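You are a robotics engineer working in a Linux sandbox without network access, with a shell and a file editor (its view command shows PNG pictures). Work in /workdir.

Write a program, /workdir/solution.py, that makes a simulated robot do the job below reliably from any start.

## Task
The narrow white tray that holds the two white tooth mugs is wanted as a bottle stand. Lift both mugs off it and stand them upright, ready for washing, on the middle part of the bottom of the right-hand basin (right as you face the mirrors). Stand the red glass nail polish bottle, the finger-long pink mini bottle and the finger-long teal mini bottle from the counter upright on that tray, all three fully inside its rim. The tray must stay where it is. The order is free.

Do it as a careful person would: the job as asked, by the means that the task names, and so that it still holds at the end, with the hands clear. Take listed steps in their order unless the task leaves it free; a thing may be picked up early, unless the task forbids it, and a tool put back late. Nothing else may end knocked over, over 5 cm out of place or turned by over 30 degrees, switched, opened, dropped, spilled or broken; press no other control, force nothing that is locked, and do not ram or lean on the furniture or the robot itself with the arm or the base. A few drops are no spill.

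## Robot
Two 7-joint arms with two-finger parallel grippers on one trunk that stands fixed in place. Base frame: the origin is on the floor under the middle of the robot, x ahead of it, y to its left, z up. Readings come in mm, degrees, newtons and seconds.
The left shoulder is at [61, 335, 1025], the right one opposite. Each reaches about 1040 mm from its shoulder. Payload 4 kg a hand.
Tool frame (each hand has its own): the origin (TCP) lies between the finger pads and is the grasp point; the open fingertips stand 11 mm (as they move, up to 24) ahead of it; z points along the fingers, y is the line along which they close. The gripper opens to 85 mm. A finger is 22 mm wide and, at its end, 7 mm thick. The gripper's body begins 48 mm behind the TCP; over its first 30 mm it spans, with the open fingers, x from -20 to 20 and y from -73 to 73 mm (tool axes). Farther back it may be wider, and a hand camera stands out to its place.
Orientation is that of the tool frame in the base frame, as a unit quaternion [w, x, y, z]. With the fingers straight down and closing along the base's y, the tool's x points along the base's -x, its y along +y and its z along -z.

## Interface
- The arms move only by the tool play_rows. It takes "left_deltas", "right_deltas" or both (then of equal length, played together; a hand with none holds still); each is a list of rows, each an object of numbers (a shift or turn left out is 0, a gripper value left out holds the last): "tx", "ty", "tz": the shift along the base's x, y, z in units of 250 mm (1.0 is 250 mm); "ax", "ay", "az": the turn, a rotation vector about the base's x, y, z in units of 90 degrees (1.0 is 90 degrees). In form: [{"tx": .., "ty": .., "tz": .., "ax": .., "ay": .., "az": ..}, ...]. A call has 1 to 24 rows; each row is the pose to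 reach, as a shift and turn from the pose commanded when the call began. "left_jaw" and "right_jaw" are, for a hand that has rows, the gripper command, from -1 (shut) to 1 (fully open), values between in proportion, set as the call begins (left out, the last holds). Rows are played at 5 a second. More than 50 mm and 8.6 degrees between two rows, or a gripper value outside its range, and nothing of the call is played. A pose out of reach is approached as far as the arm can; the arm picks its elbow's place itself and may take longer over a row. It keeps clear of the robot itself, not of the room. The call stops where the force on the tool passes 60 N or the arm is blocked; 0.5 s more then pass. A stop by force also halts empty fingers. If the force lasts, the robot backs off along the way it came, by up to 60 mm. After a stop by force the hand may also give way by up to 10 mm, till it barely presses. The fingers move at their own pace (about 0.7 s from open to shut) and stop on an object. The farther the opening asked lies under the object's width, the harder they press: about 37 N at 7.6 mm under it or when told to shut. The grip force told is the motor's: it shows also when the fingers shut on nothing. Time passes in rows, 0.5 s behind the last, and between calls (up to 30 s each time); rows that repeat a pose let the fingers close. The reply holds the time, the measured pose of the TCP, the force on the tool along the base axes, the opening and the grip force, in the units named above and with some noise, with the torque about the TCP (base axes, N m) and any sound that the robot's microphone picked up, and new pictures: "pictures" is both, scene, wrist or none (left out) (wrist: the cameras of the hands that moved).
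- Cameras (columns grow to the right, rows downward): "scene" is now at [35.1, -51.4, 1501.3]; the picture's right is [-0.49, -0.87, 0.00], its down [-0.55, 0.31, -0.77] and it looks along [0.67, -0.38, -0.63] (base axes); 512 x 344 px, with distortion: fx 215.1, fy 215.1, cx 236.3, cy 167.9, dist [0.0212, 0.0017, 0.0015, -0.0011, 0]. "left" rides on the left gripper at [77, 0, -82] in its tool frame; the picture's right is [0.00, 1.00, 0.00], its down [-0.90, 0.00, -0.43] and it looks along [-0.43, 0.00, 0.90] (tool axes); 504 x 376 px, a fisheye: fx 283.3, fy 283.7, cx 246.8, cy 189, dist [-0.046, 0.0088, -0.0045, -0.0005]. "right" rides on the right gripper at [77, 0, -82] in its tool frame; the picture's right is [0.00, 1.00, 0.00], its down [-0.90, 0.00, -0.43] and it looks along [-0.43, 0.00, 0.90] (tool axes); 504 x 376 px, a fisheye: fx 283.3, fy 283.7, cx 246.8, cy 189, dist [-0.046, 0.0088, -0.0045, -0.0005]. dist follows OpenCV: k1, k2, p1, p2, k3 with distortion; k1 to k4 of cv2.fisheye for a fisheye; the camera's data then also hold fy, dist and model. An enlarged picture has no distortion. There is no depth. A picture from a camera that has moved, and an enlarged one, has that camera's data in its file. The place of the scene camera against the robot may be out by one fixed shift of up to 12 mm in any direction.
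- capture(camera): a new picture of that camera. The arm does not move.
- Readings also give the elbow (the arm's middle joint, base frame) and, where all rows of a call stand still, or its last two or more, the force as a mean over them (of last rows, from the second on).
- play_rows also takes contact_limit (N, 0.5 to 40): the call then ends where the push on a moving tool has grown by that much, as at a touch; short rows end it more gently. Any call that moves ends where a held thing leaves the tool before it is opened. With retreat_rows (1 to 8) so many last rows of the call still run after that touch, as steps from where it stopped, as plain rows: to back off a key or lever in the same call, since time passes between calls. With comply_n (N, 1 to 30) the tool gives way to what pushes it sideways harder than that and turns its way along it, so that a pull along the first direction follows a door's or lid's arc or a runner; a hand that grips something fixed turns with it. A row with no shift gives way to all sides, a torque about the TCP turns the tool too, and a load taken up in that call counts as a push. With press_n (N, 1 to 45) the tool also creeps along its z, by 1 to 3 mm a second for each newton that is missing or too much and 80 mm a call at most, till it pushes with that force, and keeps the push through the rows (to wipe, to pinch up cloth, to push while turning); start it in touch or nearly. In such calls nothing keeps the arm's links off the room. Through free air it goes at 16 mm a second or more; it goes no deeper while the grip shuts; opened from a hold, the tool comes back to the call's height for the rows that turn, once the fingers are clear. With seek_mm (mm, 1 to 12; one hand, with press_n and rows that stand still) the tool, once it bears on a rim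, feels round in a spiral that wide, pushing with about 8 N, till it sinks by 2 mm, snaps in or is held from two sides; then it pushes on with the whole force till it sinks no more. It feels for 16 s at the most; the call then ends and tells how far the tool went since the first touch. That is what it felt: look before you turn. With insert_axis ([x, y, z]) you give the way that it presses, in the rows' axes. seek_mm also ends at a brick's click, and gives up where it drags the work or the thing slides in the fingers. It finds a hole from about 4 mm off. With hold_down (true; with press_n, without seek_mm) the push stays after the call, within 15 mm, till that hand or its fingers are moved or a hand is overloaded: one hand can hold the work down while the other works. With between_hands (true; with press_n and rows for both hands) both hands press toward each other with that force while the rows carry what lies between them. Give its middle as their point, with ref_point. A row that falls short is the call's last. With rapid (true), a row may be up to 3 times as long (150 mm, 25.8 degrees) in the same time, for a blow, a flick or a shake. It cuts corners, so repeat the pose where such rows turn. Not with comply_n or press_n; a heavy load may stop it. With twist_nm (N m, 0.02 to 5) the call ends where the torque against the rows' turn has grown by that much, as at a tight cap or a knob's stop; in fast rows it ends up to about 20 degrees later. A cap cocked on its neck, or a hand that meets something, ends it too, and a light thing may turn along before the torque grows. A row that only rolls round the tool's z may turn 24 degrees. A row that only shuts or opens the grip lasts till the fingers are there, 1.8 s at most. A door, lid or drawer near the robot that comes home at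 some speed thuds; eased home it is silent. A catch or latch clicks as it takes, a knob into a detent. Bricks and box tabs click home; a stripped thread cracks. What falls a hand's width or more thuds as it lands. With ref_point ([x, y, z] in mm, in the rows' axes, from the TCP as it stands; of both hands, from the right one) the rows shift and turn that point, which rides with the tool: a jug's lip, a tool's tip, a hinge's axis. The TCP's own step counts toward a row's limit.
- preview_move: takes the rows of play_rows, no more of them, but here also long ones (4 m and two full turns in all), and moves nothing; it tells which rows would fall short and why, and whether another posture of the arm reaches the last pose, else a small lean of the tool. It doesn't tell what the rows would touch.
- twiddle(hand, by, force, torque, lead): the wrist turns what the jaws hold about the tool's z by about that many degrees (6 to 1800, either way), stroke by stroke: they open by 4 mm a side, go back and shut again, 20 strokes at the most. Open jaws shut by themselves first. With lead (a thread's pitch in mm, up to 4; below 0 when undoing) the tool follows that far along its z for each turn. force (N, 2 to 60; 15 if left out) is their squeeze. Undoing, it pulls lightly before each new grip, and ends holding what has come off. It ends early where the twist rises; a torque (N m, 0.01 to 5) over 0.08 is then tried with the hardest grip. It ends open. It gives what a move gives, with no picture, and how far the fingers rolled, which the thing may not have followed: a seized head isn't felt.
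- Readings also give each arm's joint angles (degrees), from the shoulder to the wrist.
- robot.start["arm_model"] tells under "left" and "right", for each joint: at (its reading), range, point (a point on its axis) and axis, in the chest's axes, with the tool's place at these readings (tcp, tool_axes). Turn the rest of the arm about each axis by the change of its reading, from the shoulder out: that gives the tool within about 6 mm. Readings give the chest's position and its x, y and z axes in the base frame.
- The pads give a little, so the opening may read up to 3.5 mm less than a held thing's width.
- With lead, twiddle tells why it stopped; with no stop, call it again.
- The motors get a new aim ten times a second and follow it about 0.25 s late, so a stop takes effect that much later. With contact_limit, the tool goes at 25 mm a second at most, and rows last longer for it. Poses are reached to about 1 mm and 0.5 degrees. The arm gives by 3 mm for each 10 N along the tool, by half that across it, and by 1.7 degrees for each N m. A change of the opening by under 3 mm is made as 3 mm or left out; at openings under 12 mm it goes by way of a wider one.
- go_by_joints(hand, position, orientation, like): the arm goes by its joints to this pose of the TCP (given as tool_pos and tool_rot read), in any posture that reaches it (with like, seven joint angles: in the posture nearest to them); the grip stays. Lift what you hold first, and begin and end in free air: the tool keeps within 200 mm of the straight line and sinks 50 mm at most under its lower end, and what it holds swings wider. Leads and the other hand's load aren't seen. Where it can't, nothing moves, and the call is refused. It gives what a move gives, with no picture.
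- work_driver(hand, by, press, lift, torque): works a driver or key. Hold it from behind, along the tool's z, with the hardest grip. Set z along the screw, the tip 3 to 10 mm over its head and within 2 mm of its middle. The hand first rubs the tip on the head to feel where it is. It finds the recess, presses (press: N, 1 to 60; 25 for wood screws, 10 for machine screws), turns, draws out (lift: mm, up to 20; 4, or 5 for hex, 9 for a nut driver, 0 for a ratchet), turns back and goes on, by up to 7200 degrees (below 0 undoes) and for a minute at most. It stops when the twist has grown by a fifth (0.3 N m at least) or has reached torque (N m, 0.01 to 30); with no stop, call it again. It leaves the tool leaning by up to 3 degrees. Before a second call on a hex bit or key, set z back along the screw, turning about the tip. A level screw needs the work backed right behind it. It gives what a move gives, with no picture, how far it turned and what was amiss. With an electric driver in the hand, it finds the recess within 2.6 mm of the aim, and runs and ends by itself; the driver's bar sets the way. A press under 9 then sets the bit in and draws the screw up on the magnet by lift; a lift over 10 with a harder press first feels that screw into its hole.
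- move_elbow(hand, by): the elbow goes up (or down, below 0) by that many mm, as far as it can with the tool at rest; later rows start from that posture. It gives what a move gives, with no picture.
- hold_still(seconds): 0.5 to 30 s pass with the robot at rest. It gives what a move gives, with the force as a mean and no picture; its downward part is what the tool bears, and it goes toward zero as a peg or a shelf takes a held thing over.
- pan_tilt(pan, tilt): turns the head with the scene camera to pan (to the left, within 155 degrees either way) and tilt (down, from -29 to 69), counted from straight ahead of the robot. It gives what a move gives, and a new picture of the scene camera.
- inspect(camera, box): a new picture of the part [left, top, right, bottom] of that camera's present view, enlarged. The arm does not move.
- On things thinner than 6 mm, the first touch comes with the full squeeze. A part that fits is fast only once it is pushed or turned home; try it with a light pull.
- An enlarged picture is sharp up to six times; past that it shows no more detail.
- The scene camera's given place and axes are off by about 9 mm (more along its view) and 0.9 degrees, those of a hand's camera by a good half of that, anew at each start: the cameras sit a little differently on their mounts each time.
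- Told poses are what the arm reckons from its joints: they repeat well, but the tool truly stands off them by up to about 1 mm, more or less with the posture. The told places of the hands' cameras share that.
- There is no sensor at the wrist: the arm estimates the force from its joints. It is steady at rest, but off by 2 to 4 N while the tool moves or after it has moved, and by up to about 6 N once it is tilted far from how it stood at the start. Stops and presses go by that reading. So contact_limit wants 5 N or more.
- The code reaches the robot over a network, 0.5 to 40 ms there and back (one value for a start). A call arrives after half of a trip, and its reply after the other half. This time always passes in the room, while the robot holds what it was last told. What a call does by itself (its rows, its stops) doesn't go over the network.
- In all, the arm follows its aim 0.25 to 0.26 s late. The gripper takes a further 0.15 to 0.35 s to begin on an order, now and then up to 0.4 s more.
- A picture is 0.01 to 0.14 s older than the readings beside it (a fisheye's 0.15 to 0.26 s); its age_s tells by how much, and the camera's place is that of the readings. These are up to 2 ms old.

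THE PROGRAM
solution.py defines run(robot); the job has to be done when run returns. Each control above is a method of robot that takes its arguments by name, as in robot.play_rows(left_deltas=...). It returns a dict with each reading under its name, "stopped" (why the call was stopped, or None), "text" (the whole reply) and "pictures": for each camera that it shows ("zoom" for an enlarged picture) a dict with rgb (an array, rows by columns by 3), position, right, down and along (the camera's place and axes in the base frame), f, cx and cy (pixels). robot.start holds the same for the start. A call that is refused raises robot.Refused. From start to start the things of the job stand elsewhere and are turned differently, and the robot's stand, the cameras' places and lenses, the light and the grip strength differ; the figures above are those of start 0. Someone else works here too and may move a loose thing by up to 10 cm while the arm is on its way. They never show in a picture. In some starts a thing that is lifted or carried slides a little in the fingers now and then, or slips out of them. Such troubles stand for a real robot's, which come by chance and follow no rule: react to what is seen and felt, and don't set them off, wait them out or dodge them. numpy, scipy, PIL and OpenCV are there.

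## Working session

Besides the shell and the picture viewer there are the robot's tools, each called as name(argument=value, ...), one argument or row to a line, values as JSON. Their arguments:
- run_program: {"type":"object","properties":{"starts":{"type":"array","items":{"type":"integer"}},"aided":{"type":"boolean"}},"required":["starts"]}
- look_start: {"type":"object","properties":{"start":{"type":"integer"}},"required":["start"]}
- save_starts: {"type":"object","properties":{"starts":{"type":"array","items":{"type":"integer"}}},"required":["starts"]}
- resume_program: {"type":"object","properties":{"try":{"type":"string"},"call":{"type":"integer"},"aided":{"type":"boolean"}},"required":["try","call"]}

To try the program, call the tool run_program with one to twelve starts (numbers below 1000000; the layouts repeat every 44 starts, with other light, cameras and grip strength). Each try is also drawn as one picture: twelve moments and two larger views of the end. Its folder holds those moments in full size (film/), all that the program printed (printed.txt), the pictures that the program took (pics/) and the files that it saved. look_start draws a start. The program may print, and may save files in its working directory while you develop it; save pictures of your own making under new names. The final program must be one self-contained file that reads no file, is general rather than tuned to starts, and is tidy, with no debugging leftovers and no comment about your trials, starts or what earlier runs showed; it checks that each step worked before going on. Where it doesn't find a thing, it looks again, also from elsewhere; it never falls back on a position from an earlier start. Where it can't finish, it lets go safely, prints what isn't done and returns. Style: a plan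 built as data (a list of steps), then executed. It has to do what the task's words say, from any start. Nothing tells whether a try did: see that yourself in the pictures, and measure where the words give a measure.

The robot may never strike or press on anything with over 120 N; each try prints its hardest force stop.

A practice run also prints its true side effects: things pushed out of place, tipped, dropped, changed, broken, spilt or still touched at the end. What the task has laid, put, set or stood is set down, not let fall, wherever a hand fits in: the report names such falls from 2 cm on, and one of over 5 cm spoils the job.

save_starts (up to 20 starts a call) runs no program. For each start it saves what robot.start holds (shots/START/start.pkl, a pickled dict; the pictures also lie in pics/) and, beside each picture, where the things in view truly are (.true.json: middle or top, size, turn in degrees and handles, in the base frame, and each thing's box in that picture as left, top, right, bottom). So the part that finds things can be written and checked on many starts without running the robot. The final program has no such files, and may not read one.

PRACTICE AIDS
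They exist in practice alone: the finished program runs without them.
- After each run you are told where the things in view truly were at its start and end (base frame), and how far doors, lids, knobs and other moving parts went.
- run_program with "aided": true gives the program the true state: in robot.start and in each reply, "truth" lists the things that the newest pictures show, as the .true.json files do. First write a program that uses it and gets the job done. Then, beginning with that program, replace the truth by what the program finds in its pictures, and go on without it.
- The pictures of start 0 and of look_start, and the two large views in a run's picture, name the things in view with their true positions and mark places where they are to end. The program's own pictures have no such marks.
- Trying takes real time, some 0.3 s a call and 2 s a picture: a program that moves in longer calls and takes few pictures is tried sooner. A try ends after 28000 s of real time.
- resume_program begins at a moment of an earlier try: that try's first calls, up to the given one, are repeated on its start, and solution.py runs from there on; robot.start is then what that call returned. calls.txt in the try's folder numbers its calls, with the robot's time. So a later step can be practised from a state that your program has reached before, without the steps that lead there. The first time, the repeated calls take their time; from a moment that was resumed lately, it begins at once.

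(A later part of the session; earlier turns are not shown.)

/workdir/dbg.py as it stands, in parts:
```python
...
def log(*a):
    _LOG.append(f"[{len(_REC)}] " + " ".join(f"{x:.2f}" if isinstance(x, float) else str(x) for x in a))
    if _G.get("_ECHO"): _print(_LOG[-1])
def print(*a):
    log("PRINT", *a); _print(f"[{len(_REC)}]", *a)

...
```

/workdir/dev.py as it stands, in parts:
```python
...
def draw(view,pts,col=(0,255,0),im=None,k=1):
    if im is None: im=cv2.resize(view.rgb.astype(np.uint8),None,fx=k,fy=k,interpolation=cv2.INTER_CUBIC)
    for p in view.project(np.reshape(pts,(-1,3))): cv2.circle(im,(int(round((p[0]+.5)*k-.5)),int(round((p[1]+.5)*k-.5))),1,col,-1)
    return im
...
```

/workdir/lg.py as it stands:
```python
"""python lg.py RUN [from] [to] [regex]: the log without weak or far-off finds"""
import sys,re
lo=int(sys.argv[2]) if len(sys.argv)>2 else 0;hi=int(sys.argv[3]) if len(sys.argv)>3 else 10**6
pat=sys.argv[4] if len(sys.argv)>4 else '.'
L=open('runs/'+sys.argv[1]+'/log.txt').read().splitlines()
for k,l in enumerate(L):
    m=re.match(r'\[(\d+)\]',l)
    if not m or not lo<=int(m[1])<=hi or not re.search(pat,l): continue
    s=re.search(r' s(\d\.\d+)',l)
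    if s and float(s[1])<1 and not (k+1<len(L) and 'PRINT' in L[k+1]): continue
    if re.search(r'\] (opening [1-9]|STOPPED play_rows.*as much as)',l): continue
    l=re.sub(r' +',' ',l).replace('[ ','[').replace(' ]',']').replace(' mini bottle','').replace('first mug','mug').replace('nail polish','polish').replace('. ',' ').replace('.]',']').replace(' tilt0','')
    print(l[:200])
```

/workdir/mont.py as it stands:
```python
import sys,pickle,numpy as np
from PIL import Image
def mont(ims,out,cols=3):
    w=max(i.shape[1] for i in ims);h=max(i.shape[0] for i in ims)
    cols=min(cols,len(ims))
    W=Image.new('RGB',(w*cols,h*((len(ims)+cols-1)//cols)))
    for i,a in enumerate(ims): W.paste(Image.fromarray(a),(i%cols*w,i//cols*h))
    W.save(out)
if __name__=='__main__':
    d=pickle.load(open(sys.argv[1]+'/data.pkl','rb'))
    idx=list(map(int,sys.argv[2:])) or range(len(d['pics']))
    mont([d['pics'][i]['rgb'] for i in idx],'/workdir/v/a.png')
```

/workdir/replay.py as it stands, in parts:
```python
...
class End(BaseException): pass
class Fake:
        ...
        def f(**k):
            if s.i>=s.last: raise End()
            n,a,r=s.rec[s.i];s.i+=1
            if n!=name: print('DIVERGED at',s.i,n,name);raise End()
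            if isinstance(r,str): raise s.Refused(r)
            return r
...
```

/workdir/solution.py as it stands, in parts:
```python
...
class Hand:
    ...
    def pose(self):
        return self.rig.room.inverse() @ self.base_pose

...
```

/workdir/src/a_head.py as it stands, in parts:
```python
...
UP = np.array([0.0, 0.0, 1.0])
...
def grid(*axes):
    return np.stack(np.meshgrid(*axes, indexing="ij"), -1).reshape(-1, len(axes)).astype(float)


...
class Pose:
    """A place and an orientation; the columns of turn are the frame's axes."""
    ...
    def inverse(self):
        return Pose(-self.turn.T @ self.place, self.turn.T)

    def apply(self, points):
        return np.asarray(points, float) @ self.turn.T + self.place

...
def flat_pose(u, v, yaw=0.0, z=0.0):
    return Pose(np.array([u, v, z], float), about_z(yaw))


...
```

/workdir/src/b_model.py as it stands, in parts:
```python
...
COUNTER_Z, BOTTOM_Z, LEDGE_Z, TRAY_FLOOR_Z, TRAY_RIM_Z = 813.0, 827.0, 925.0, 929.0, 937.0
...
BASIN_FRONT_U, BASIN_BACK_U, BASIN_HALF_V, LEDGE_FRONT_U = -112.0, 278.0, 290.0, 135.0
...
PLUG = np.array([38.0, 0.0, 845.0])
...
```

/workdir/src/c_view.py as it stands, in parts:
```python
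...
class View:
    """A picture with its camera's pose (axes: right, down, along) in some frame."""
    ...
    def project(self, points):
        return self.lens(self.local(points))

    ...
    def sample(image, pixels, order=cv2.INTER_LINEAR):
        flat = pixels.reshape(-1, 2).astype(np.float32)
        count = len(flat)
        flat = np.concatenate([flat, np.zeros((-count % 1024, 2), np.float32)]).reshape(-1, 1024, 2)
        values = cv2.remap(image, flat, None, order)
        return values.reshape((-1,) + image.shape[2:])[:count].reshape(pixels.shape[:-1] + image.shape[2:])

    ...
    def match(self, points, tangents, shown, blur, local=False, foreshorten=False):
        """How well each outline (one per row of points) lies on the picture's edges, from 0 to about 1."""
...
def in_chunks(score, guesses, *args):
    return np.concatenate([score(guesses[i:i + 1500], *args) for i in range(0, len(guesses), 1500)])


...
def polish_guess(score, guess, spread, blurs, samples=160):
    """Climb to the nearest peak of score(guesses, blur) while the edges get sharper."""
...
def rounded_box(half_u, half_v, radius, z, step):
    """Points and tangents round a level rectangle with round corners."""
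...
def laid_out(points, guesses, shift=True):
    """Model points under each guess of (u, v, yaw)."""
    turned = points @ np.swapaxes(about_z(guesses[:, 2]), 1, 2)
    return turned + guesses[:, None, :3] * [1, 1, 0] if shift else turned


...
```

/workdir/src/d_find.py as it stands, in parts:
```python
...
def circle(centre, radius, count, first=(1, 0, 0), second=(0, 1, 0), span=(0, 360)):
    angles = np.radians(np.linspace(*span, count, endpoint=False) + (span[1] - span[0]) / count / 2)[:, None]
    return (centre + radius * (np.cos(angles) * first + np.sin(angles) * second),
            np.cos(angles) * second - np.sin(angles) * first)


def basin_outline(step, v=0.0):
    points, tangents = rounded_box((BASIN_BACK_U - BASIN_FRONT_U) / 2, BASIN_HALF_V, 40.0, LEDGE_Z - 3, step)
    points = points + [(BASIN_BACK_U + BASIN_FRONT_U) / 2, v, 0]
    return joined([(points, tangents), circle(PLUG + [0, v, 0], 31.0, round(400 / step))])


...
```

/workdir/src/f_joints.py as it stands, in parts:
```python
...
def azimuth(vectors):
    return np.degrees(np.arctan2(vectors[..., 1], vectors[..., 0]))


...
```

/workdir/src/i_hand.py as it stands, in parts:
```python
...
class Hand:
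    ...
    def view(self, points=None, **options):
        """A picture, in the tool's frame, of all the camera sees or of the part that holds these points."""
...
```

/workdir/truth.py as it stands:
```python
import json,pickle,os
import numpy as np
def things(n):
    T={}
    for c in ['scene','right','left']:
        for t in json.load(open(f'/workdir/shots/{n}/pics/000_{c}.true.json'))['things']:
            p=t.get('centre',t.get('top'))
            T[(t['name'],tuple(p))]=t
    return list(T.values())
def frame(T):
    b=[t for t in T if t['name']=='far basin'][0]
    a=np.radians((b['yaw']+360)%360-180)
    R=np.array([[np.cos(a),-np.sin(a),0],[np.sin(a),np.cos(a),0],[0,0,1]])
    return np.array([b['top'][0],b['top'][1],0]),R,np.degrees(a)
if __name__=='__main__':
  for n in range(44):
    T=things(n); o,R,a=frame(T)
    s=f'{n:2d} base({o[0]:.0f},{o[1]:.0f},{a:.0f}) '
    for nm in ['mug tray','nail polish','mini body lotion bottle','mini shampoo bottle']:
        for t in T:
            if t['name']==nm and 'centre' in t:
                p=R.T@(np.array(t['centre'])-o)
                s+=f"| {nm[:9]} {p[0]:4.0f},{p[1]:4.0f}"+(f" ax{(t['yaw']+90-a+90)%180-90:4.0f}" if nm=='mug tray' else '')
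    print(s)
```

```bash
cd /workdir && python lg.py 019_start13; python summ.py 019 | cut -c1-200; cat src/g_visit.py src/h_plan.py
```

```text
[0] camera [5.7 3.1 16.1]
[0] camera [-1.6 3.3 15]
[0] vanity [348.5 -498.6 0] -44.95 0.43
[4] refit [-13.8 -10.4 0] -0.09 0.53
[4] room [331.4 -496.1 0] -45.04 TRUE at [26.5 1.2 827] yaw 135.0
[9] stand mug [262.1 268.3 929] e0.67 c0.83 s1.87 ERR [1.8 -2.5 -0.5]
[9] stand mug [261.6 201.5 929] e0.62 c0.83 s1.72 ERR [0.5 -2.1 -0.5]
[9] tray [262.4 236 929] -88.91 0.55 ERR [2 -2.2 0] yaw 1.1
[16] stand polish [165.6 -373.9 813] e0.68 c0.85 s1.78 ERR [-1.8 0.2 0]
[16] stand pink [69.5 -408.4 813] e0.54 c0.80 s1.52 ERR [-0.4 1.1 0]
[16] stand teal [54.9 -465.8 813] e0.61 c0.85 s1.66 ERR [-0.2 1.1 0]
[16] stand teal [55 -465.8 813] e0.62 c0.85 s1.69 ERR [-0.1 1.1 0]
[16] SURVEY 27s {'first ': [262.0, 268.0, 929.0, 0], 'second': [262.0, 201.0, 929.0, 0], 'nail p': [166.0, -374.0, 813.0, 0], 'pink m': [69.0, -408.0, 813.0, 0], 'teal m': [55.0, -466.0, 813.0, 0]}
[16] PLAN 32s []
[17] PRINT Not in place: mug, second mug, polish, pink, teal
019_start13 margins [-565, -618, -677] mugs [[235, 202], [234, 269]] [] slides []
019_start15 margins [13, 10, 7] mugs [[-26, -44], [31, -108]] [] slides []
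019_start16 margins [9, 11, 12] mugs [[24, -111], [-28, -48]] [] slides []
019_start17 margins [13, 6, 11] mugs [[-29, -37], [27, -103]] [] slides [('107', '4.8 0.6 2. '), ('111', '4.4 0.3 1.7')]
019_start18 margins [9, 11, 20] mugs [[28, -109], [-32, -49]] [] slides [('142', '2.8 0.4 9.4'), ('145', '3.3 0.5 9.7'), ('150', ' 2.9  0.4 10.1')]
019_start19 margins [11, 9, 11] mugs [[-24, -45], [32, -108]] [] slides []
019_start20 margins [9, 8, 13] mugs [[-27, -44], [28, -112]] [] slides []
019_start21 margins [8, 13, 20] mugs [[22, -112], [-32, -48]] [] slides [('112', '-4.4 -0.6  1.6')]
# ---------------------------------------------------------------- how to take and leave a thing

FULL_OPENING = 85.0
HEADINGS = np.arange(-180.0, 180.0, 10.0)
GRIP_TILTS = (0, 15, -15, 30, -30, 38, -38, 46, -46, 54, -54, 62)
OUT = np.array([-1.0, 0.0, 0.0])
LIFT = 22.0


def upright(pose):
    return pose.turn[2, 2] > 0.97


@dataclass
class Grip:
    """A way to hold a thing: its pose in the tool frame, and the opening when shut on it."""
    held: Pose
    width: float
    play: float
    surcharge: float = 0.0

    def opening(self, taking):
        """How wide the fingers stand when they come or go."""
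        return self.width + self.play * (1.0 if taking else 0.7)


def loaded_balls(shape, grip):
    """The hand with its load; the load counts as a little slimmer, since it may start out close to something."""
    return np.r_[hand_balls(grip.width), thing_balls(shape, grip.held) - np.float32([0, 0, 0, 3])]


def pinch_risk(grip, places, turns):
    """What it costs that the shutting pads may catch the towel, at each tool pose."""
    sides = np.outer([-0.5, 0.5], [grip.width, grip.opening(taking=True)]).ravel()
    swept = np.float32(grid([-11, 0, 11], sides, finger_tip(grip.width) - np.array([0, 12, 24, 36])))
    return 30 * ramp(towel_field()(carried(swept, places, turns)).min(-1), 20, 4)


def rim_grip(tilt, side):
    """One finger inside a mug and one outside, with the pads along its slightly slanting wall."""
    depth, lean = 24.0, np.radians(tilt)
    span = 11 * (np.cos(lean) + 1 / np.cos(lean)) + depth * abs(np.tan(lean))
    inner = np.sqrt(MUG.bore ** 2 - span ** 2 / 4)
    width, turn = MUG.radius - inner, from_vector([-2.5 * side, 0, 0]) @ tool_turn(0, tilt)
    tip = np.array([np.sign(tilt) * (span / 2 - 11 * np.cos(lean)), side * (inner + width / 2 - 0.8), MUG.height - depth])
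    return Grip(Pose(tip - finger_tip(width) * turn[:, 2], turn).inverse(), width, 17.0, 4.0)


def low_grip(tilt):
    """The fingertips low on a mug's sides."""
    turn = tool_turn(0, tilt)
    return Grip(Pose(30 * UP - 12 * turn[:, 2], turn).inverse(), MUG.grip_width - 1, MUG.play, 2.0)


def cap_grip(shape, tilt):
    """The fingertips on a bottle's cap."""
    width, turn = 2 * shape.solids[1][2], tool_turn(0, tilt)
    touch = np.array([3 * np.sign(tilt), 0, shape.height - 6])
    return Grip(Pose(touch - (finger_tip(width) - 8) * turn[:, 2], turn).inverse(), width, shape.play, 9.0)


def grips_for(shape, pose):
    """The grips to choose from; a thin thing that lies is held by the fingertips."""
    if not upright(pose):
        height, width = shape.solids[0][1] * 0.62, min(2 * shape.radius, MUG.grip_width)
        return [Grip(Pose(UP * height + np.sign(tilt) * OUT * depth, tool_turn(0, tilt)).inverse(), width, 22.0, depth / 6)
                for tilt in (46, -46, 54, -54, 62, -62) for depth in (0, 8, 12, 15)]
    grips = [Grip(Pose(UP * shape.grip_height, tool_turn(0, tilt)).inverse(), shape.grip_width, shape.play)
             for tilt in GRIP_TILTS]
    if shape is MUG:
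        grips += [low_grip(tilt) for tilt in (38, -38, 46, -46, 54, 62)]
        return grips + [rim_grip(tilt, side) for tilt in (18, -18, 27, -27, 36, -36) for side in (-1, 1)]
    return grips + [cap_grip(shape, tilt) for tilt in (8, -8, 20, -20)]


def empty_ways(tool):
    """Paths (shifts from the grasp) by which open fingers may leave a thing."""
    back = -tool.turn[:, 2]
    firsts = [65 * unit(back + lean) for lean in (0, 2 * back * [1, 1, 0], 1.2 * UP)]
    return [np.array([first, first + then]) for first in firsts for then in (first, 90 * OUT + 20 * UP, 80 * UP)]


def loaded_ways(tool):
    """Paths by which a held thing may leave its place; all begin straight up."""
    back = -tool.turn[:, 2]
    slants = [unit(back + 2 * back * [1, 1, 0]), back, unit(OUT + back * [1, 1, 0]) + 0.3 * UP]
    slants += [about_z(aside) @ OUT + 0.4 * UP for aside in (-12, 12)]
    ways = [(LIFT * UP, 125 * slant) for slant in slants]
    ways += [(60 * UP, 70 * UP), (60 * UP, 90 * back), (95 * UP, 90 * OUT + 10 * UP)]
    return [np.array([first, first + then]) for first, then in ways]


def along_ways(ways, start):
    return np.array([np.r_[np.linspace(start, first, 4), np.linspace(first, last, 8)[1:]] for first, last in ways])


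@dataclass
class Visit:
    """The tool's pose at a thing's place, with the paths and postures for coming and going."""
    cost: float
    side: str
    grip: Grip
    tool: Pose
    empty_way: np.ndarray
    loaded_way: np.ndarray
    entries: list
    exit: Stop


class Site:
    """All the ways in which a hand may take a thing from one pose, or leave it there.

    Its tables run over hand, grip, heading and the wrist's bend. Their costs start out as hopeful guesses and
    are worked out one by one, as far as needed.
    """

    def __init__(self, linkages, scene, name, pose, grips, taking):
        self.linkages, self.scene, self.shape = linkages, scene.moved(name), SHAPES[name]
        self.pose, self.grips, self.taking, self.visits = pose, grips, taking, {}
        spins, tools = pose.turn @ about_z(HEADINGS), [grip.held.inverse() for grip in grips]
        self.places = np.array([pose.place + spins @ tool.place for tool in tools])
        self.turns = np.array([spins @ tool.turn for tool in tools])
        risk = np.array([self.scene.risk(hand_balls(grip.width, grip.opening(taking)), places, turns)
                         + grip.surcharge / 2 + (pinch_risk(grip, places, turns) if taking else 0)
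                         for grip, places, turns in zip(grips, self.places, self.turns)])
        risk += np.square(polar(-self.turns[..., 2]) / 70)
        for tool in scene.failures:
            if np.linalg.norm(tool.place - pose.place) < 100:
                risk += 8 * ramp((self.turns * tool.turn).sum((2, 3)), 2.7, 2.95)
        wrists = self.places - WRIST_TO_TOOL * self.turns[..., 2]
        spans = np.array([np.linalg.norm(wrists - linkage.mount.place, axis=-1) for linkage in linkages])
        self.bounds = np.where(spans < UPPER_ARM + FOREARM - 4, risk, np.inf)
        self.known = np.zeros(self.bounds.shape + (2,), bool)

    def tables(self):
        costs, postures = np.full(self.known.shape, np.inf, np.float32), np.zeros(self.known.shape + (7,), np.float32)
        for hand, linkage in enumerate(self.linkages):
            some = self.bounds[hand] < 60
            if some.any():
                angles, strain = linkage.postures(self.places[some], self.turns[some], ELBOW_SWINGS[1::2])
                costs[hand, some] = self.bounds[hand, some][:, None] + strain.min(2)
                postures[hand, some] = np.take_along_axis(angles, strain.argmin(2)[..., None, None], 2)[:, :, 0]
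        return costs, postures

    def hopes(self):
        """The table of costs; the more have been worked out, the less is hoped of the rest."""
        tried = len(self.visits)
        return self.tables[0] + np.float32(np.where(self.known, 0, 0.8 + 0.12 * tried if tried < 150 else np.inf))

    def way_costs(self, tool, shifts, balls):
        places = tool.place + shifts
        risk = self.scene.risk(balls, places, tool.turn)
        room = self.scene.gaps(carried(balls, places[:, -1], tool.turn), balls[:, 3]).min(0)
        return np.where(room > 12, 0.5 * risk.mean(1) + 0.3 * risk.max(1) + 2 * risk[:, -1], np.inf)

    def way_postures(self, linkage, tool, shifts, bend):
        """For each way and posture, the joint angles at its end and the strain along it."""
        places = tool.place + np.concatenate([0 * shifts[:, :1], shifts[:, [3, 7, 10]]], 1)
        angles, strain = linkage.postures(places.reshape(-1, 3), np.broadcast_to(tool.turn, (4 * len(places), 3, 3)))
        angles, strain = angles[:, bend].reshape(len(places), 4, -1, 7), strain[:, bend].reshape(len(places), 4, -1)
        return angles[:, -1], strain.max(1) + np.square(np.abs(np.diff(angles, axis=1)).max((1, 3)) / 35)

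    def work_out(self, hand, index, heading, bend):
        tool, grip = Pose(self.places[index, heading], self.turns[index, heading]), self.grips[index]
        ways = empty_ways(tool), loaded_ways(tool)
        shifts = along_ways(ways[0], -16 * tool.turn[:, 2]), along_ways(ways[1], LIFT * UP)
        balls = hand_balls(grip.opening(self.taking)), loaded_balls(self.shape, grip)
        costs = [self.way_costs(tool, *each) for each in zip(shifts, balls)]
        points = carried(balls[0], tool.place + shifts[0], tool.turn)
        gaps = (to_thing(points, self.shape, self.pose) - balls[0][:, 3]).min(-1)
        costs[0] += np.where(gaps.min(1) > 2, ramp(gaps[:, -1], 35, 10), np.inf) + 0.02 * np.arange(len(gaps))
        costs[1] += over_the_edge(self.pose.place + shifts[1][:, -1])
        angles, strains = zip(*(self.way_postures(self.linkages[hand], tool, each, bend) for each in shifts))
        totals = [cost[:, None] + 0.5 * strain for cost, strain in zip(costs, strains)]
        total = totals[0].min(0) + totals[1].min(0)
        best = total.argmin()
        picks = [each[:, best].argmin() for each in totals]
        strain = np.maximum(strains[0][picks[0]], strains[1][picks[1]])
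        ends = [[Stop(tool.shifted(ways[i][pick][-1]), posture, load) for posture, load in zip(angles[i][pick], strain)]
                for i, pick in enumerate(picks)]
        coming, going = ends if self.taking else ends[::-1]
        cost = self.bounds[hand, index, heading] + total[best] if strain[best] < 12 else np.inf
        return Visit(cost, self.linkages[hand].side, grip, tool, ways[0][picks[0]], ways[1][picks[1]],
                     [stop for stop in coming if stop.strain < strain[best] + 2], going[best])

    def visit(self, choice):
        if choice not in self.visits:
            self.visits[choice] = self.work_out(*choice)
            self.tables[0][choice], self.known[choice] = self.visits[choice].cost, True
        return self.visits[choice]

    def options(self, extra=0.0):
        """Its visits, the cheapest first."""
        extra = np.zeros(self.known.shape) + extra
        while np.isfinite((totals := self.hopes() + extra).min()):
            choice = np.unravel_index(totals.argmin(), totals.shape)
            if self.known[choice]:
                extra[choice] = np.inf
                yield self.visits[choice]
            self.visit(choice)

    def options_from(self, angles):
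        """The same for one arm with one grip that comes from these joint angles."""
        postures, axis = self.tables[1], self.grips[0].held.turn[:, 2]
        halfway = self.linkages[0].frames((postures + angles) / 2)[3] @ axis
        return self.options(joint_distance(postures, angles) + np.maximum(polar(halfway) - 15, 0) / 8
                            + 12 * (postures[..., 5] * angles[5] < 0))

    def least_bound(self):
        return self.bounds.min()

    def least_cost(self):
        return next((visit.cost for visit in self.options()), np.inf)


def carrying_costs(source, target):
    """For each pair of visits, the joints' way from one to the other and how far the thing leans halfway."""
    starts, ends = np.broadcast_arrays(source.tables[1][:, :, :, None], target.tables[1][:, :, None])
    costs = np.full(starts.shape[:-1], np.inf, np.float32)
    axes, lean = np.array([grip.held.turn[:, 2] for grip in source.grips]), polar(source.pose.turn[:, 2])
    for hand, linkage in enumerate(source.linkages):
        some = np.isfinite(source.tables[0][hand, :, :, None] + target.tables[0][hand, :, None])
        start, end = starts[hand][some], ends[hand][some]
        halfway = np.einsum("nij,nj->ni", linkage.frames((start + end) / 2)[3], axes[some.nonzero()[0]])
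        costs[hand][some] = joint_distance(start, end) + np.maximum(polar(halfway) - lean - 15, 0) / 8
    return costs


def transfers(source, target, limit=np.inf):
    """Costs under limit and pairs of visits with one hand, one grip and one bend of the wrist; the cheapest first."""
    if source.least_bound() + target.least_bound() >= limit:
        return
    way = carrying_costs(source, target)
    while (totals := source.hopes()[:, :, :, None] + target.hopes()[:, :, None] + way).min() < limit:
        choice = hand, index, first, last, bend = np.unravel_index(totals.argmin(), totals.shape)
        take, leave = (hand, index, first, bend), (hand, index, last, bend)
        if source.known[take] and target.known[leave]:
            way[choice] = np.inf
            yield float(totals[choice]), source.visit(take), target.visit(leave)
        if np.isfinite(target.visit(leave).cost):
            source.visit(take)


# ---------------------------------------------------------------- the plan

GOAL_HALF_U, GOAL_HALF_V = 75.0, 150.0                     # the flat middle part of the basin's bottom
MUG_SPOTS = [flat_pose(u, v, z=BOTTOM_Z) for u, v in ((30, -108), (-26, -45), (15, 105), (-20, -108), (-26, 45))]
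RELAY_SPOTS = [flat_pose(u, v, z=BOTTOM_Z) for u, v in ((-10, 65), (15, 115), (-15, 20), (-10, -65))]
SLOT_PATTERNS = [tuple(zip((-1, 0, 1), across))
                 for across in ((0, 0, 0), (-1, 0, 1), (1, 0, -1), (1, -1, 1), (-1, 1, -1))]
RIM_CLEARANCE = 11.0
RELAY_SURCHARGE = 8.0


@dataclass
class Step:
    """One thing to do. A spot on the tray is given in the tray's frame, any other in the basin's."""
    action: str
    name: str = None
    spot: Pose = None
    on_tray: bool = False

    def target(self, scene):
        return scene.tray @ self.spot if self.on_tray else self.spot


def tray_margin(tray, point):
    """How far a point lies inside the tray's rim."""
    straight = np.array([TRAY_HALF_LENGTH, TRAY_HALF_WIDTH]) - TRAY_CORNER
    beyond = np.abs(tray.inverse().apply(point)[..., :2]) - straight
    return TRAY_CORNER - TRAY_WALL - np.linalg.norm(np.maximum(beyond, 0), axis=-1) - np.minimum(beyond.max(-1), 0)


def slot_pose(shape, slot):
    """Where a bottle stands in the tray's frame; slots count from -1 to 1 along and across it."""
    reach = np.array([TRAY_HALF_LENGTH, TRAY_HALF_WIDTH]) - TRAY_WALL - RIM_CLEARANCE - shape.radius
    return flat_pose(*reach * slot)


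def in_place(scene, name):
    pose, radius = scene.things.get(name), SHAPES[name].radius
    if pose is None or not upright(pose):
        return False
    if name in MUGS:
        return bool((np.abs(pose.place[:2]) + 0.7 * radius < [GOAL_HALF_U, GOAL_HALF_V]).all())
    return scene.tray is not None and tray_margin(scene.tray, pose.place) > radius


def is_free(scene, name, spot, gap=6.0):
    balls = thing_balls(SHAPES[name], spot)
    return all((to_thing(balls[:, :3], SHAPES[other], pose) - balls[:, 3]).min() > gap
               for other, pose in scene.moved(name).things.items())


def ways_to_bring(linkages, scene, name, spot, limit=np.inf):
    """The ways to bring a thing to a spot with one hand, as costs and pairs of visits; the cheapest first."""
    if is_free(scene, name, spot):
        pose = scene.things[name]
        grips = grips_for(SHAPES[name], pose)
        source, target = (Site(linkages, scene, name, at, grips, at is pose) for at in (pose, spot))
        yield from transfers(source, target, limit)


def bringing_cost(*arguments):
    return next((cost for cost, _, _ in ways_to_bring(*arguments)), np.inf)


def carry_steps(linkages, scene, name, goals):
    """The cost and steps of the best way to any of the goals: directly, or by a stop in the basin for a new grip."""
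    best = (np.inf, [])
    for rank, goal in enumerate(goals):
        if best[0] > 12 * rank:
            cost = bringing_cost(linkages, scene, name, goal.target(scene)) + 12 * rank
            best = min(best, (cost, [goal]), key=lambda option: option[0])
    for goal, stop in itertools.product(goals[:2], RELAY_SPOTS):
        if best[0] > RELAY_SURCHARGE + 8 and np.linalg.norm(stop.place - scene.things[name].place) > 30:
            cost = RELAY_SURCHARGE + bringing_cost(linkages, scene, name, stop, best[0] - RELAY_SURCHARGE)
            if cost < best[0]:
                cost += bringing_cost(linkages, scene.moved(name, stop), name, goal.target(scene), best[0] - cost)
                best = min(best, (cost, [Step("leave", name, stop), goal]), key=lambda option: option[0])
    return best[0], [step for leave in best[1] for step in (replace(leave, action="take"), leave)]


def standing_cost(shape, spot):
    """What speaks against a place on the tray: the towel's hem, and too little ledge under it."""
    balls = thing_balls(shape, spot)
    cloth = (towel_field()(balls[:, :3]) - balls[:, 3]).min()
    support = min(spot.place[0] - LEDGE_FRONT_U, BASIN_HALF_V - abs(spot.place[1]))
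    return 14 * ramp(cloth, 12, -6) + 4 * ramp(support, 25, 5)


def tray_goals(linkages, scene, names):
    """A slot on the tray for each of these bottles, in the order in which to fill them."""
    others = functools.reduce(Scene.moved, names, scene)
    sites = {}

    def cost(option, measure):
        filled, total = others, 0.0
        for count, (name, slot) in enumerate(option):
            shape, spot = SHAPES[name], scene.tray @ slot_pose(SHAPES[name], slot)
            key = (shape.height, slot, frozenset((SHAPES[other].height, at) for other, at in option[:count]))
            if key not in sites:
                site = Site(linkages, filled, name, spot, grips_for(shape, spot), False)
                sites[key] = (site, standing_cost(shape, spot) if is_free(filled, name, spot) else np.inf)
            total += sites[key][1] + measure(sites[key][0])
            filled = filled.moved(name, spot)
        return total

    options = [tuple(zip(order, slots)) for order in itertools.permutations(names)
               for pattern in SLOT_PATTERNS for slots in itertools.permutations(pattern, len(names))]
    best = (np.inf, ())
    for bound, option in sorted((cost(option, Site.least_bound), option) for option in options):
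        if bound + 1.5 * len(names) >= best[0]:
            break
        best = min(best, (cost(option, Site.least_cost), option))
    return [Step("leave", name, slot_pose(SHAPES[name], slot), True) for name, slot in best[1]]


def make_plan(linkages, scene):
    """The steps that are still to do, as far as they can be done from here."""
    steps = []
    while mugs := [name for name in MUGS if name in scene.things and not in_place(scene, name)]:
        options = [carry_steps(linkages, scene, name, [Step("leave", name, spot) for spot in MUG_SPOTS
                                                       if is_free(scene, name, spot)]) for name in mugs]
        more = min(options, key=lambda option: option[0])[1]
        if not more:
            return steps
        steps += more
        scene = scene.moved(more[-1].name, more[-1].spot)
    bottles = [name for name in BOTTLES if name in scene.things and not in_place(scene, name)]
    if bottles and scene.tray is not None:
        for goal in tray_goals(linkages, scene, bottles):
            if more := carry_steps(linkages, scene, goal.name, [goal])[1]:
                steps += [Step("look_at_tray")] + more
                scene = scene.moved(goal.name, goal.target(scene))
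    return steps
```

```bash
cd /workdir && export OMP_NUM_THREADS=1 OPENBLAS_NUM_THREADS=1; for r in runs/01[5-9]*; do echo -n "$r "; grep -h "refit\|room" $r/log.txt | tr -s ' ' | cut -d' ' -f2- | tr '\n' ' '; echo; done | cut -c1-170
cat > basins.py <<'E'
"""collect the refit pictures of all runs with the true basin frame"""
import sys,types,pickle,os,glob,numpy as np
from replay import Fake,End
for run in sorted(glob.glob('runs/01[6-9]*')+glob.glob('runs/0[2-9]*')):
    if os.path.exists(run+'/basin.pkl') or not os.path.exists(run+'/rec.pkl'): continue
    m=types.ModuleType('sol');sys.modules['sol']=m;G=m.__dict__
    exec(compile(open(run+'/solution.py').read(),'sol','exec'),G);G['_ECHO']=True;G['_print']=lambda *a:None
    def stop(s): raise End()
    G['Job'].survey=stop
    try: G['run'](Fake(run,30))
    except End: pass
    out=[dict(i=i,pic=pic,pose=(pose.place,pose.turn),free=free,truth=truth,room=(room.place,room.turn),fit=(f.place,f.turn)) for i,tag,pic,pose,free,f,truth,room in G['_DRAW'] if tag=='basin']
    pickle.dump(out,open(run+'/basin.pkl','wb'))
E
time timeout 560 python basins.py; ls runs/*/basin.pkl | wc -l
```

```text
runs/015_start0 refit [-7.8 -2.5 0. ] -0.71 0.60 room [ 666. -163.1 0. ] -0.00 TRUE at [ -4. -1.9 827. ] yaw -180.0 
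runs/015_start1 refit [ -1.1 -19.5 0. ] -1.50 0.56 room [ 606.4 -119.2 0. ] -0.12 TRUE at [ 5.5 4.2 827. ] yaw 180.0 
runs/016_start1 refit [ -1. -19.6 0. ] -1.48 0.57 room [ 606.5 -119.3 0. ] -0.10 TRUE at [ 5.5 4.3 827. ] yaw 180.0 
runs/016_start2 refit [ 3.5 16. 0. ] 2.09 0.56 room [ 656.4 -162.7 0. ] 0.15 TRUE at [ 5.6 -2.3 827. ] yaw 180.0 
runs/016_start3 refit [52. 8.5 0. ] -0.44 0.62 room [ 618.2 -216. 0. ] -0.22 TRUE at [ -6.2 1. 827. ] yaw 180.0 
runs/016_start4 refit [-11. 7.9 0. ] -0.95 0.54 room [ 663.1 -163. 0. ] 0.52 TRUE at [ -1.1 -1.9 827. ] yaw 180.0 
runs/016_start5 refit [16.7 7.5 0. ] 0.85 0.52 room [656.2 -14. 0. ] -0.36 TRUE at [ 5.8 -1. 827. ] yaw 180.0 
runs/016_start6 refit [-18.3 8.1 0. ] 0.94 0.59 room [ 615.7 -115.4 0. ] -0.29 TRUE at [ -3.7 0.4 827. ] yaw 180.0 
runs/017_start10 refit [-13.6 3. 0. ] -0.00 0.56 room [657.7 -13.3 0. ] 0.16 TRUE at [ 4.3 -1.7 827. ] yaw 180.0 
runs/017_start11 refit [3.2 9.5 0. ] 3.41 0.55 room [607.3 34.8 0. ] 0.11 TRUE at [ 4.7 0.2 827. ] yaw 180.0 
runs/017_start12 refit [10.5 10.3 0. ] 0.24 0.55 room [ 603.8 -163.5 0. ] 0.01 TRUE at [ 8.2 -1.5 827. ] yaw 180.0 
runs/017_start13 refit [ 20.2 -10.3 0. ] -0.11 0.51 room [ 355.6 -520.1 0. ] -45.06 TRUE at [ -7.5 1.1 827. ] yaw 135.0 
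runs/017_start14 refit [52.7 14.5 0. ] -0.36 0.59 room [ 616.1 -163.8 0. ] -0.06 TRUE at [ -4.1 -1.2 827. ] yaw -180.0 
runs/017_start7 refit [16.2 -9.6 0. ] -0.25 0.51 room [ 653.9 -171. 0. ] -0.58 TRUE at [ 8. 6.1 827. ] yaw -180.0 
runs/017_start8 refit [10.5 18.6 0. ] 0.43 0.56 room [ 615.7 -164. 0. ] -0.07 TRUE at [ -3.7 -1. 827. ] yaw 180.0 
runs/017_start9 refit [-7.2 4. 0. ] -0.32 0.59 room [ 611.2 -163.5 0. ] -0.32 TRUE at [ 0.8 -1.5 827. ] yaw -180.0 
runs/018_start10 refit [-14.1 3.5 0. ] -0.32 0.56 room [657.3 -12.8 0. ] -0.16 TRUE at [ 4.7 -2.2 827. ] yaw 180.0 
runs/018_start13 refit [19.5 -9.9 0. ] -0.00 0.52 room [ 355.4 -519.3 0. ] -44.95 TRUE at [ -6.8 0.7 827. ] yaw 135.0 
runs/018_start14 refit [52.2 14.1 0. ] -0.42 0.58 room [ 615.7 -164.2 0. ] -0.12 TRUE at [ -3.7 -0.8 827. ] yaw -180.0 
runs/018_start9 refit [-8. 3.4 0. ] -0.59 0.59 room [ 610.4 -164.1 0. ] -0.59 TRUE at [ 1.7 -0.8 827. ] yaw -180.0 
runs/019_start13 refit [-13.8 -10.4 0. ] -0.09 0.53 room [ 331.4 -496.1 0. ] -45.04 TRUE at [ 26.5 1.2 827. ] yaw 135.0 
runs/019_start15 refit [-13.1 -6.2 0. ] -0.66 0.62 room [ 611.9 -163.1 0. ] 0.26 TRUE at [ 0.1 -1.9 827. ] yaw 180.0 
runs/019_start16 refit [ 0.9 -3.7 0. ] -0.33 0.53 room [607.3 33.1 0. ] -0.37 TRUE at [ 4.7 1.9 827. ] yaw 180.0 
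runs/019_start17 refit [-4.3 1.1 0. ] -0.34 0.49 room [ 460.2 -472.5 0. ] -45.48 TRUE at [ 2.4 -6.8 827. ] yaw 135.0 
runs/019_start18 refit [15.1 -7.9 0. ] 0.15 0.56 room [478.1 456.3 0. ] 44.90 TRUE at [ 1.1 -0.1 827. ] yaw -135.0 
runs/019_start19 refit [-10.2 2.5 0. ] 0.30 0.63 room [614.8 35.6 0. ] -0.14 TRUE at [ -2.8 -0.6 827. ] yaw 180.0 
runs/019_start20 refit [ -5.9 -15.6 0. ] -0.60 0.57 room [609.7 31.5 0. ] -0.25 TRUE at [ 2.2 3.6 827. ] yaw -180.0 
runs/019_start21 refit [ 0.5 25.4 0. ] 0.24 0.56 room [605.9 -68.8 0. ] -0.87 TRUE at [ 6. 3.9 827. ] yaw 180.0 
26
real	2m11.328s
user	2m10.937s
sys	0m3.048s
```

```bash
cd /workdir && export OMP_NUM_THREADS=1 OPENBLAS_NUM_THREADS=1; cat > bv.py <<'E'
from dev import *
def load(run):
    d=pickle.load(open(run+'/basin.pkl','rb'))[0];room=Pose(*d['room'])
    t=[t for t in d['truth'] if t['name']=='far basin'][0];true=flat_pose(t['top'][0],t['top'][1],t['yaw']+180)
    v=View(d['pic'],Pose(*d['pose']));v.free=d['free']
    return v,room.inverse()@true,Pose(*d['fit'])
if __name__=='__main__':
    ims=[]
    for run in sys.argv[1:]:
        v,true,fit=load('runs/'+run)
        im=draw(v,true.apply(basin_outline(10)[0]),(0,255,0),k=1.5)
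        draw(v,fit.apply(basin_outline(10)[0]),(255,0,0),im,k=1.5);ims.append(im)
    mont(ims,'v/a.png',2)
E
python bv.py 019_start13 018_start13 019_start17 017_start12
```

```text
(no output)
```

View /workdir/v/a.png

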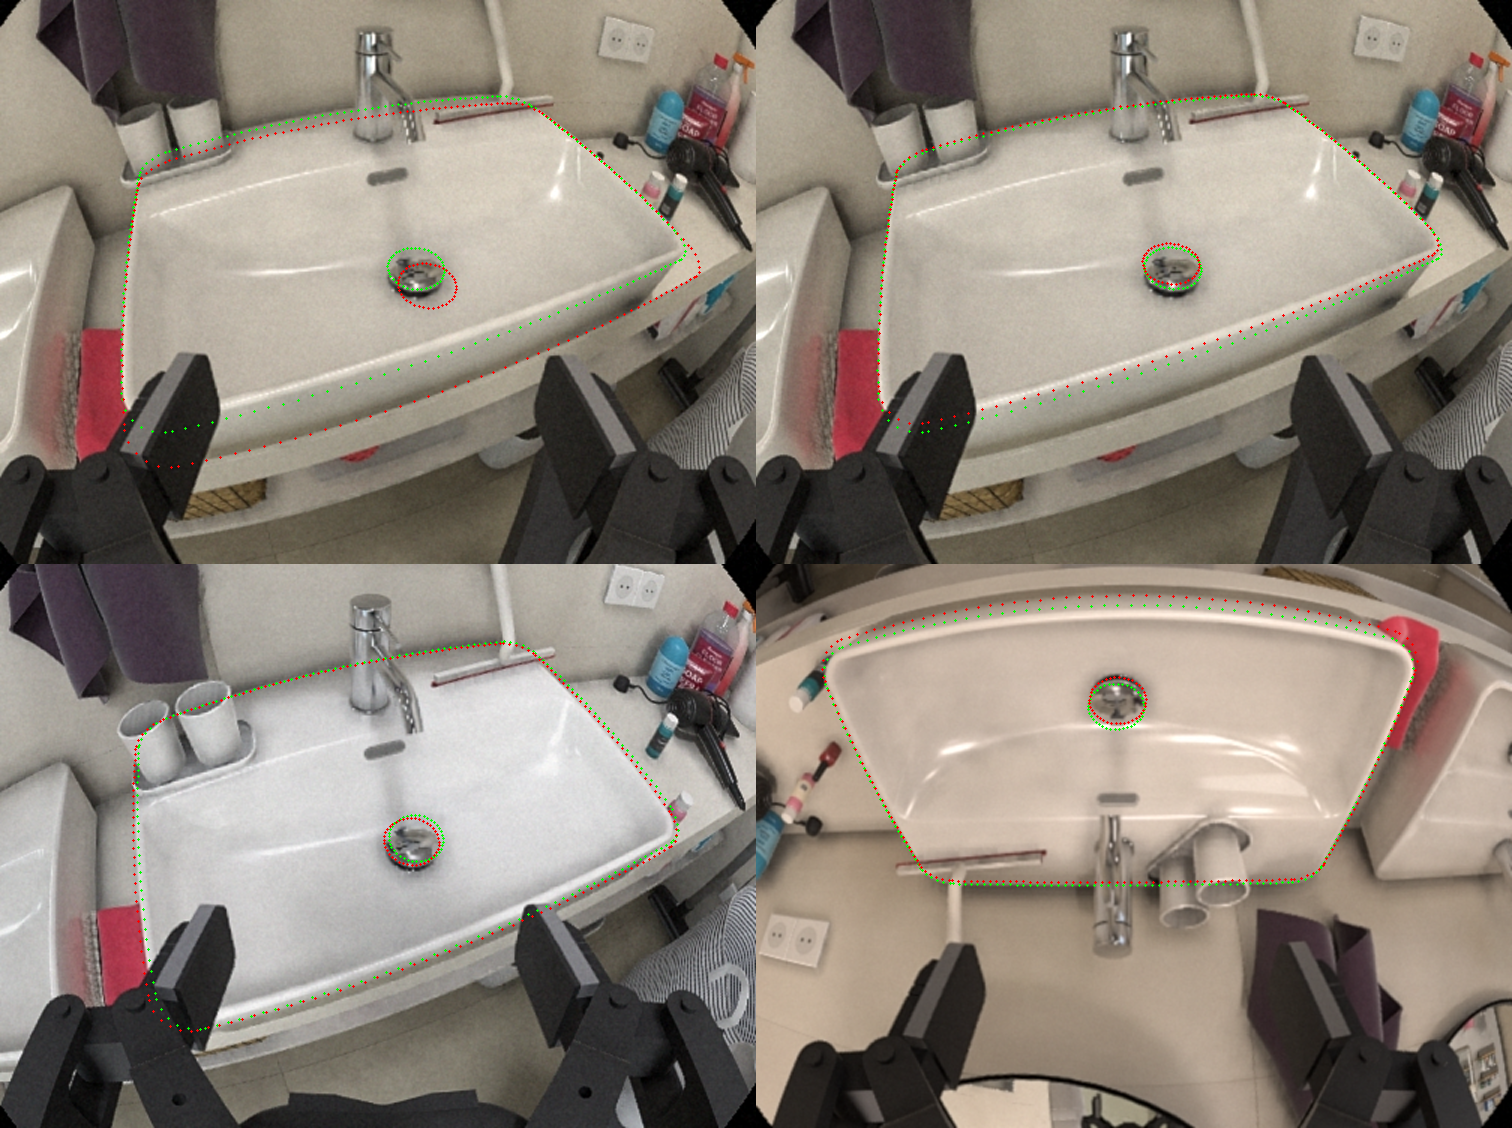

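```bash
cd /workdir && export OMP_NUM_THREADS=1 OPENBLAS_NUM_THREADS=1; cat > bz.py <<'E'
from bv import *
ims=[]
for run in sorted(glob.glob('runs/*/basin.pkl'))[::2][:12]:
    v,true,fit=load(os.path.dirname(run))
    k=5;im=draw(v,true.apply(circle(PLUG,31.,24)[0]),(0,255,0),k=k);draw(v,true.apply(circle(PLUG*[1,1,0]+UP*829,31.,24)[0]),(255,0,0),im,k=k)
    c=(v.project(true.apply(PLUG))*k).astype(int);ims.append(im[c[1]-160:c[1]+160,c[0]-180:c[0]+180])
mont(ims,'v/a.png',4)
E
python bz.py
```

```text
(no output)
```

View /workdir/v/a.png

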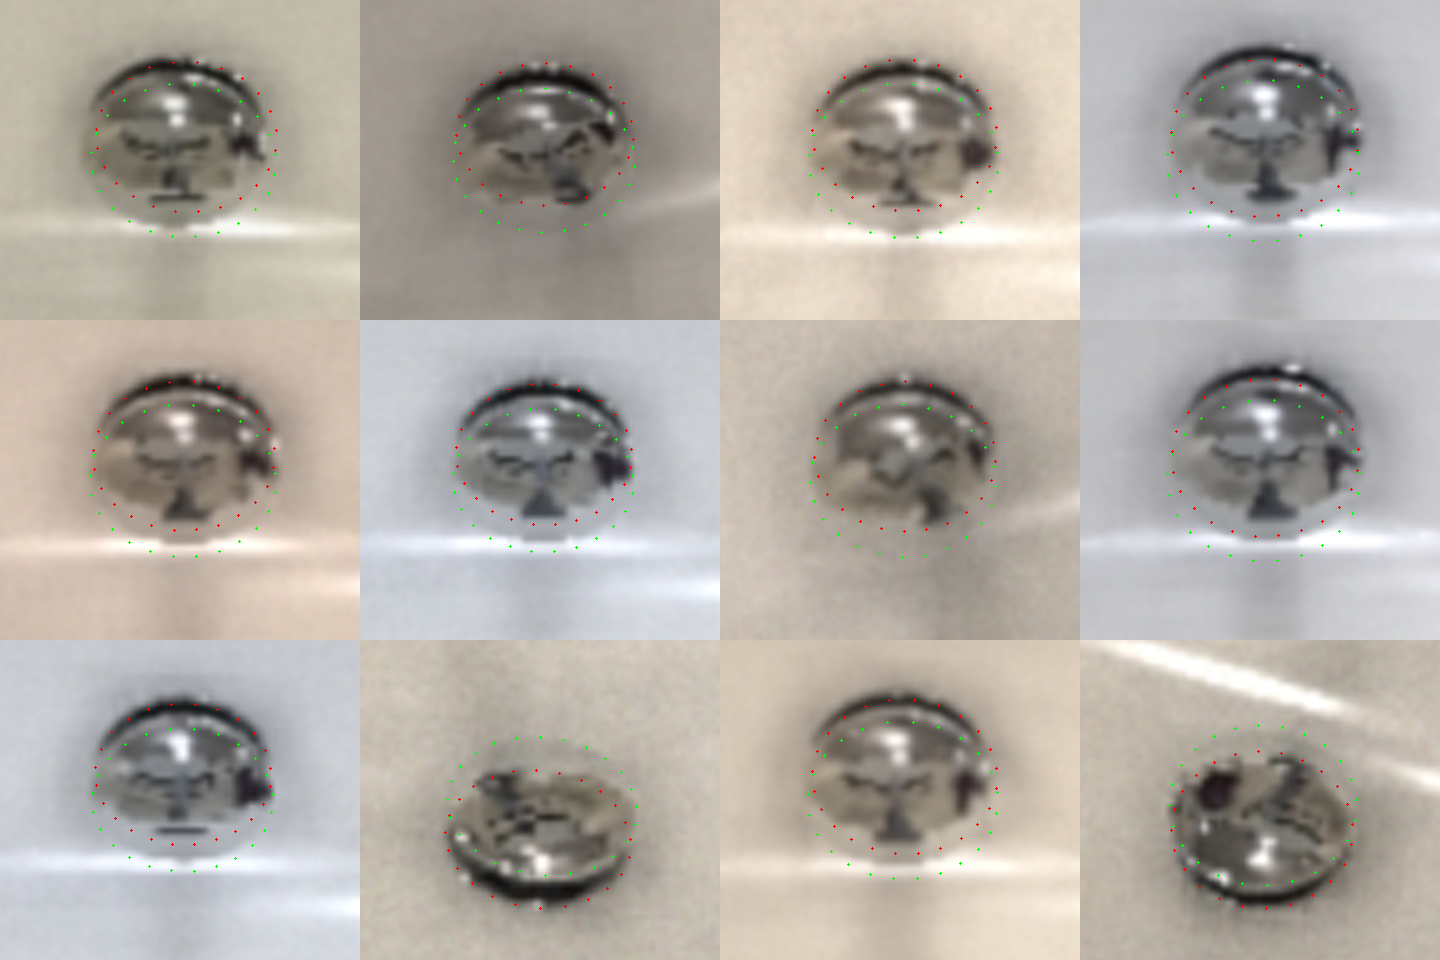

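```bash
cd /workdir && export OMP_NUM_THREADS=1 OPENBLAS_NUM_THREADS=1; cat > bf.py <<'E'
from bv import *
D=[(os.path.dirname(r)[5:],*load(os.path.dirname(r))) for r in sorted(glob.glob('runs/*/basin.pkl'))]
def refit(view,wf=1.,wp=1.,wd=1.,z=828.,front=BASIN_FRONT_U,back=BASIN_BACK_U,hv=BASIN_HALF_V):
    points,tangents=rounded_box((back-front)/2,hv,40.,LEDGE_Z-3,10);points=points+[(back+front)/2,0,0]
    w=np.where(points[:,0]<front+20,wf,1.)
    foot=PLUG*[1,1,0]+z*UP;arc=circle(foot,31.,24,span=(100,260))
    inside=np.concatenate([circle(foot,r,n)[0] for r,n in((8,6),(17,12),(25,18))]);outside=circle(foot,44.,36)[0]
    grey=np.log(cv2.GaussianBlur(view.rgb.mean(2),(0,0),1.5)+8)
    def score(g,blur):
        i,o=(view.sample(grey,view.project(laid_out(p,g))) for p in(inside,outside))
        dark=np.clip(np.median(o,1,keepdims=True)-i,0,0.35).mean(1)-np.abs(o-np.median(o,1,keepdims=True)).mean(1)
        return (view.match(laid_out(points,g),laid_out(tangents,g,False),w,blur)+wp*view.match(laid_out(arc[0],g),laid_out(arc[1],g,False),1.,blur)+wd*dark)
    steps=np.arange(-75,76,5);g=grid(steps,steps,np.arange(-6,6.1,1.2));s=in_chunks(score,g,3.0)
    guess,q=polish_guess(score,g[s.argmax()],[3,3,.7],(3.,2.,1.5))
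    far=np.abs(g[:,:2]-guess[:2]).max(1)>15
    return flat_pose(*guess),q,s.max()-s[far].max()
if __name__=='__main__':
  for kw in eval(sys.argv[1]):
    E=[]
    for n,v,true,old in D:
        f,q,m=refit(v,**kw);e=true.inverse()@f;E.append([*e.place[:2],azimuth(e.turn[:,0]),q,m])
    E=np.array(E);print(kw,'mean',E.mean(0),'sd',E.std(0),'max',np.abs(E[:,:3]).max(0),'minq',E[:,3:].min(0),flush=True)
E
(python bf.py "[dict(wp=0.5,wd=1.5),dict(wf=0,wp=0.5,wd=1.5),dict(wf=0,wp=0.25,wd=1.5)]" & python bf.py "[dict(wf=0.3,wp=0.5,wd=1.),dict(wf=0,wp=0,wd=2.),dict(wf=0,wp=1,wd=2)]"; wait)
```

```text
{'wf': 0.3, 'wp': 0.5, 'wd': 1.0} mean [ 1.41 -0.35 -0.14  1.27  0.43] sd [3.04 2.27 0.34 0.06 0.08] max [6.2  5.28 1.44] minq [1.14 0.24]
{'wp': 0.5, 'wd': 1.5} mean [ 1.98 -0.52 -0.06  1.43  0.49] sd [3.25 2.36 0.39 0.06 0.1 ] max [6.91 6.71 1.32] minq [1.32 0.25]
{'wf': 0, 'wp': 0, 'wd': 2.0} mean [-0.57  0.08 -0.2   1.13  0.28] sd [3.74 2.59 0.35 0.04 0.05] max [6.14 7.67 1.14] minq [1.03 0.15]
{'wf': 0, 'wp': 0.5, 'wd': 1.5} mean [ 0.33 -0.29 -0.13  1.42  0.5 ] sd [2.29 2.27 0.3  0.06 0.05] max [5.08 5.75 0.79] minq [1.25 0.41]
{'wf': 0, 'wp': 0.25, 'wd': 1.5} mean [ 0.64 -0.14 -0.16  1.2   0.36] sd [2.61 2.39 0.31 0.05 0.05] max [5.4  5.99 0.77] minq [1.06 0.24]
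{'wf': 0, 'wp': 1, 'wd': 2} mean [ 0.07 -0.49 -0.11  2.01  0.76] sd [2.14 2.16 0.3  0.09 0.1 ] max [4.96 5.67 0.78] minq [1.78 0.53]
```

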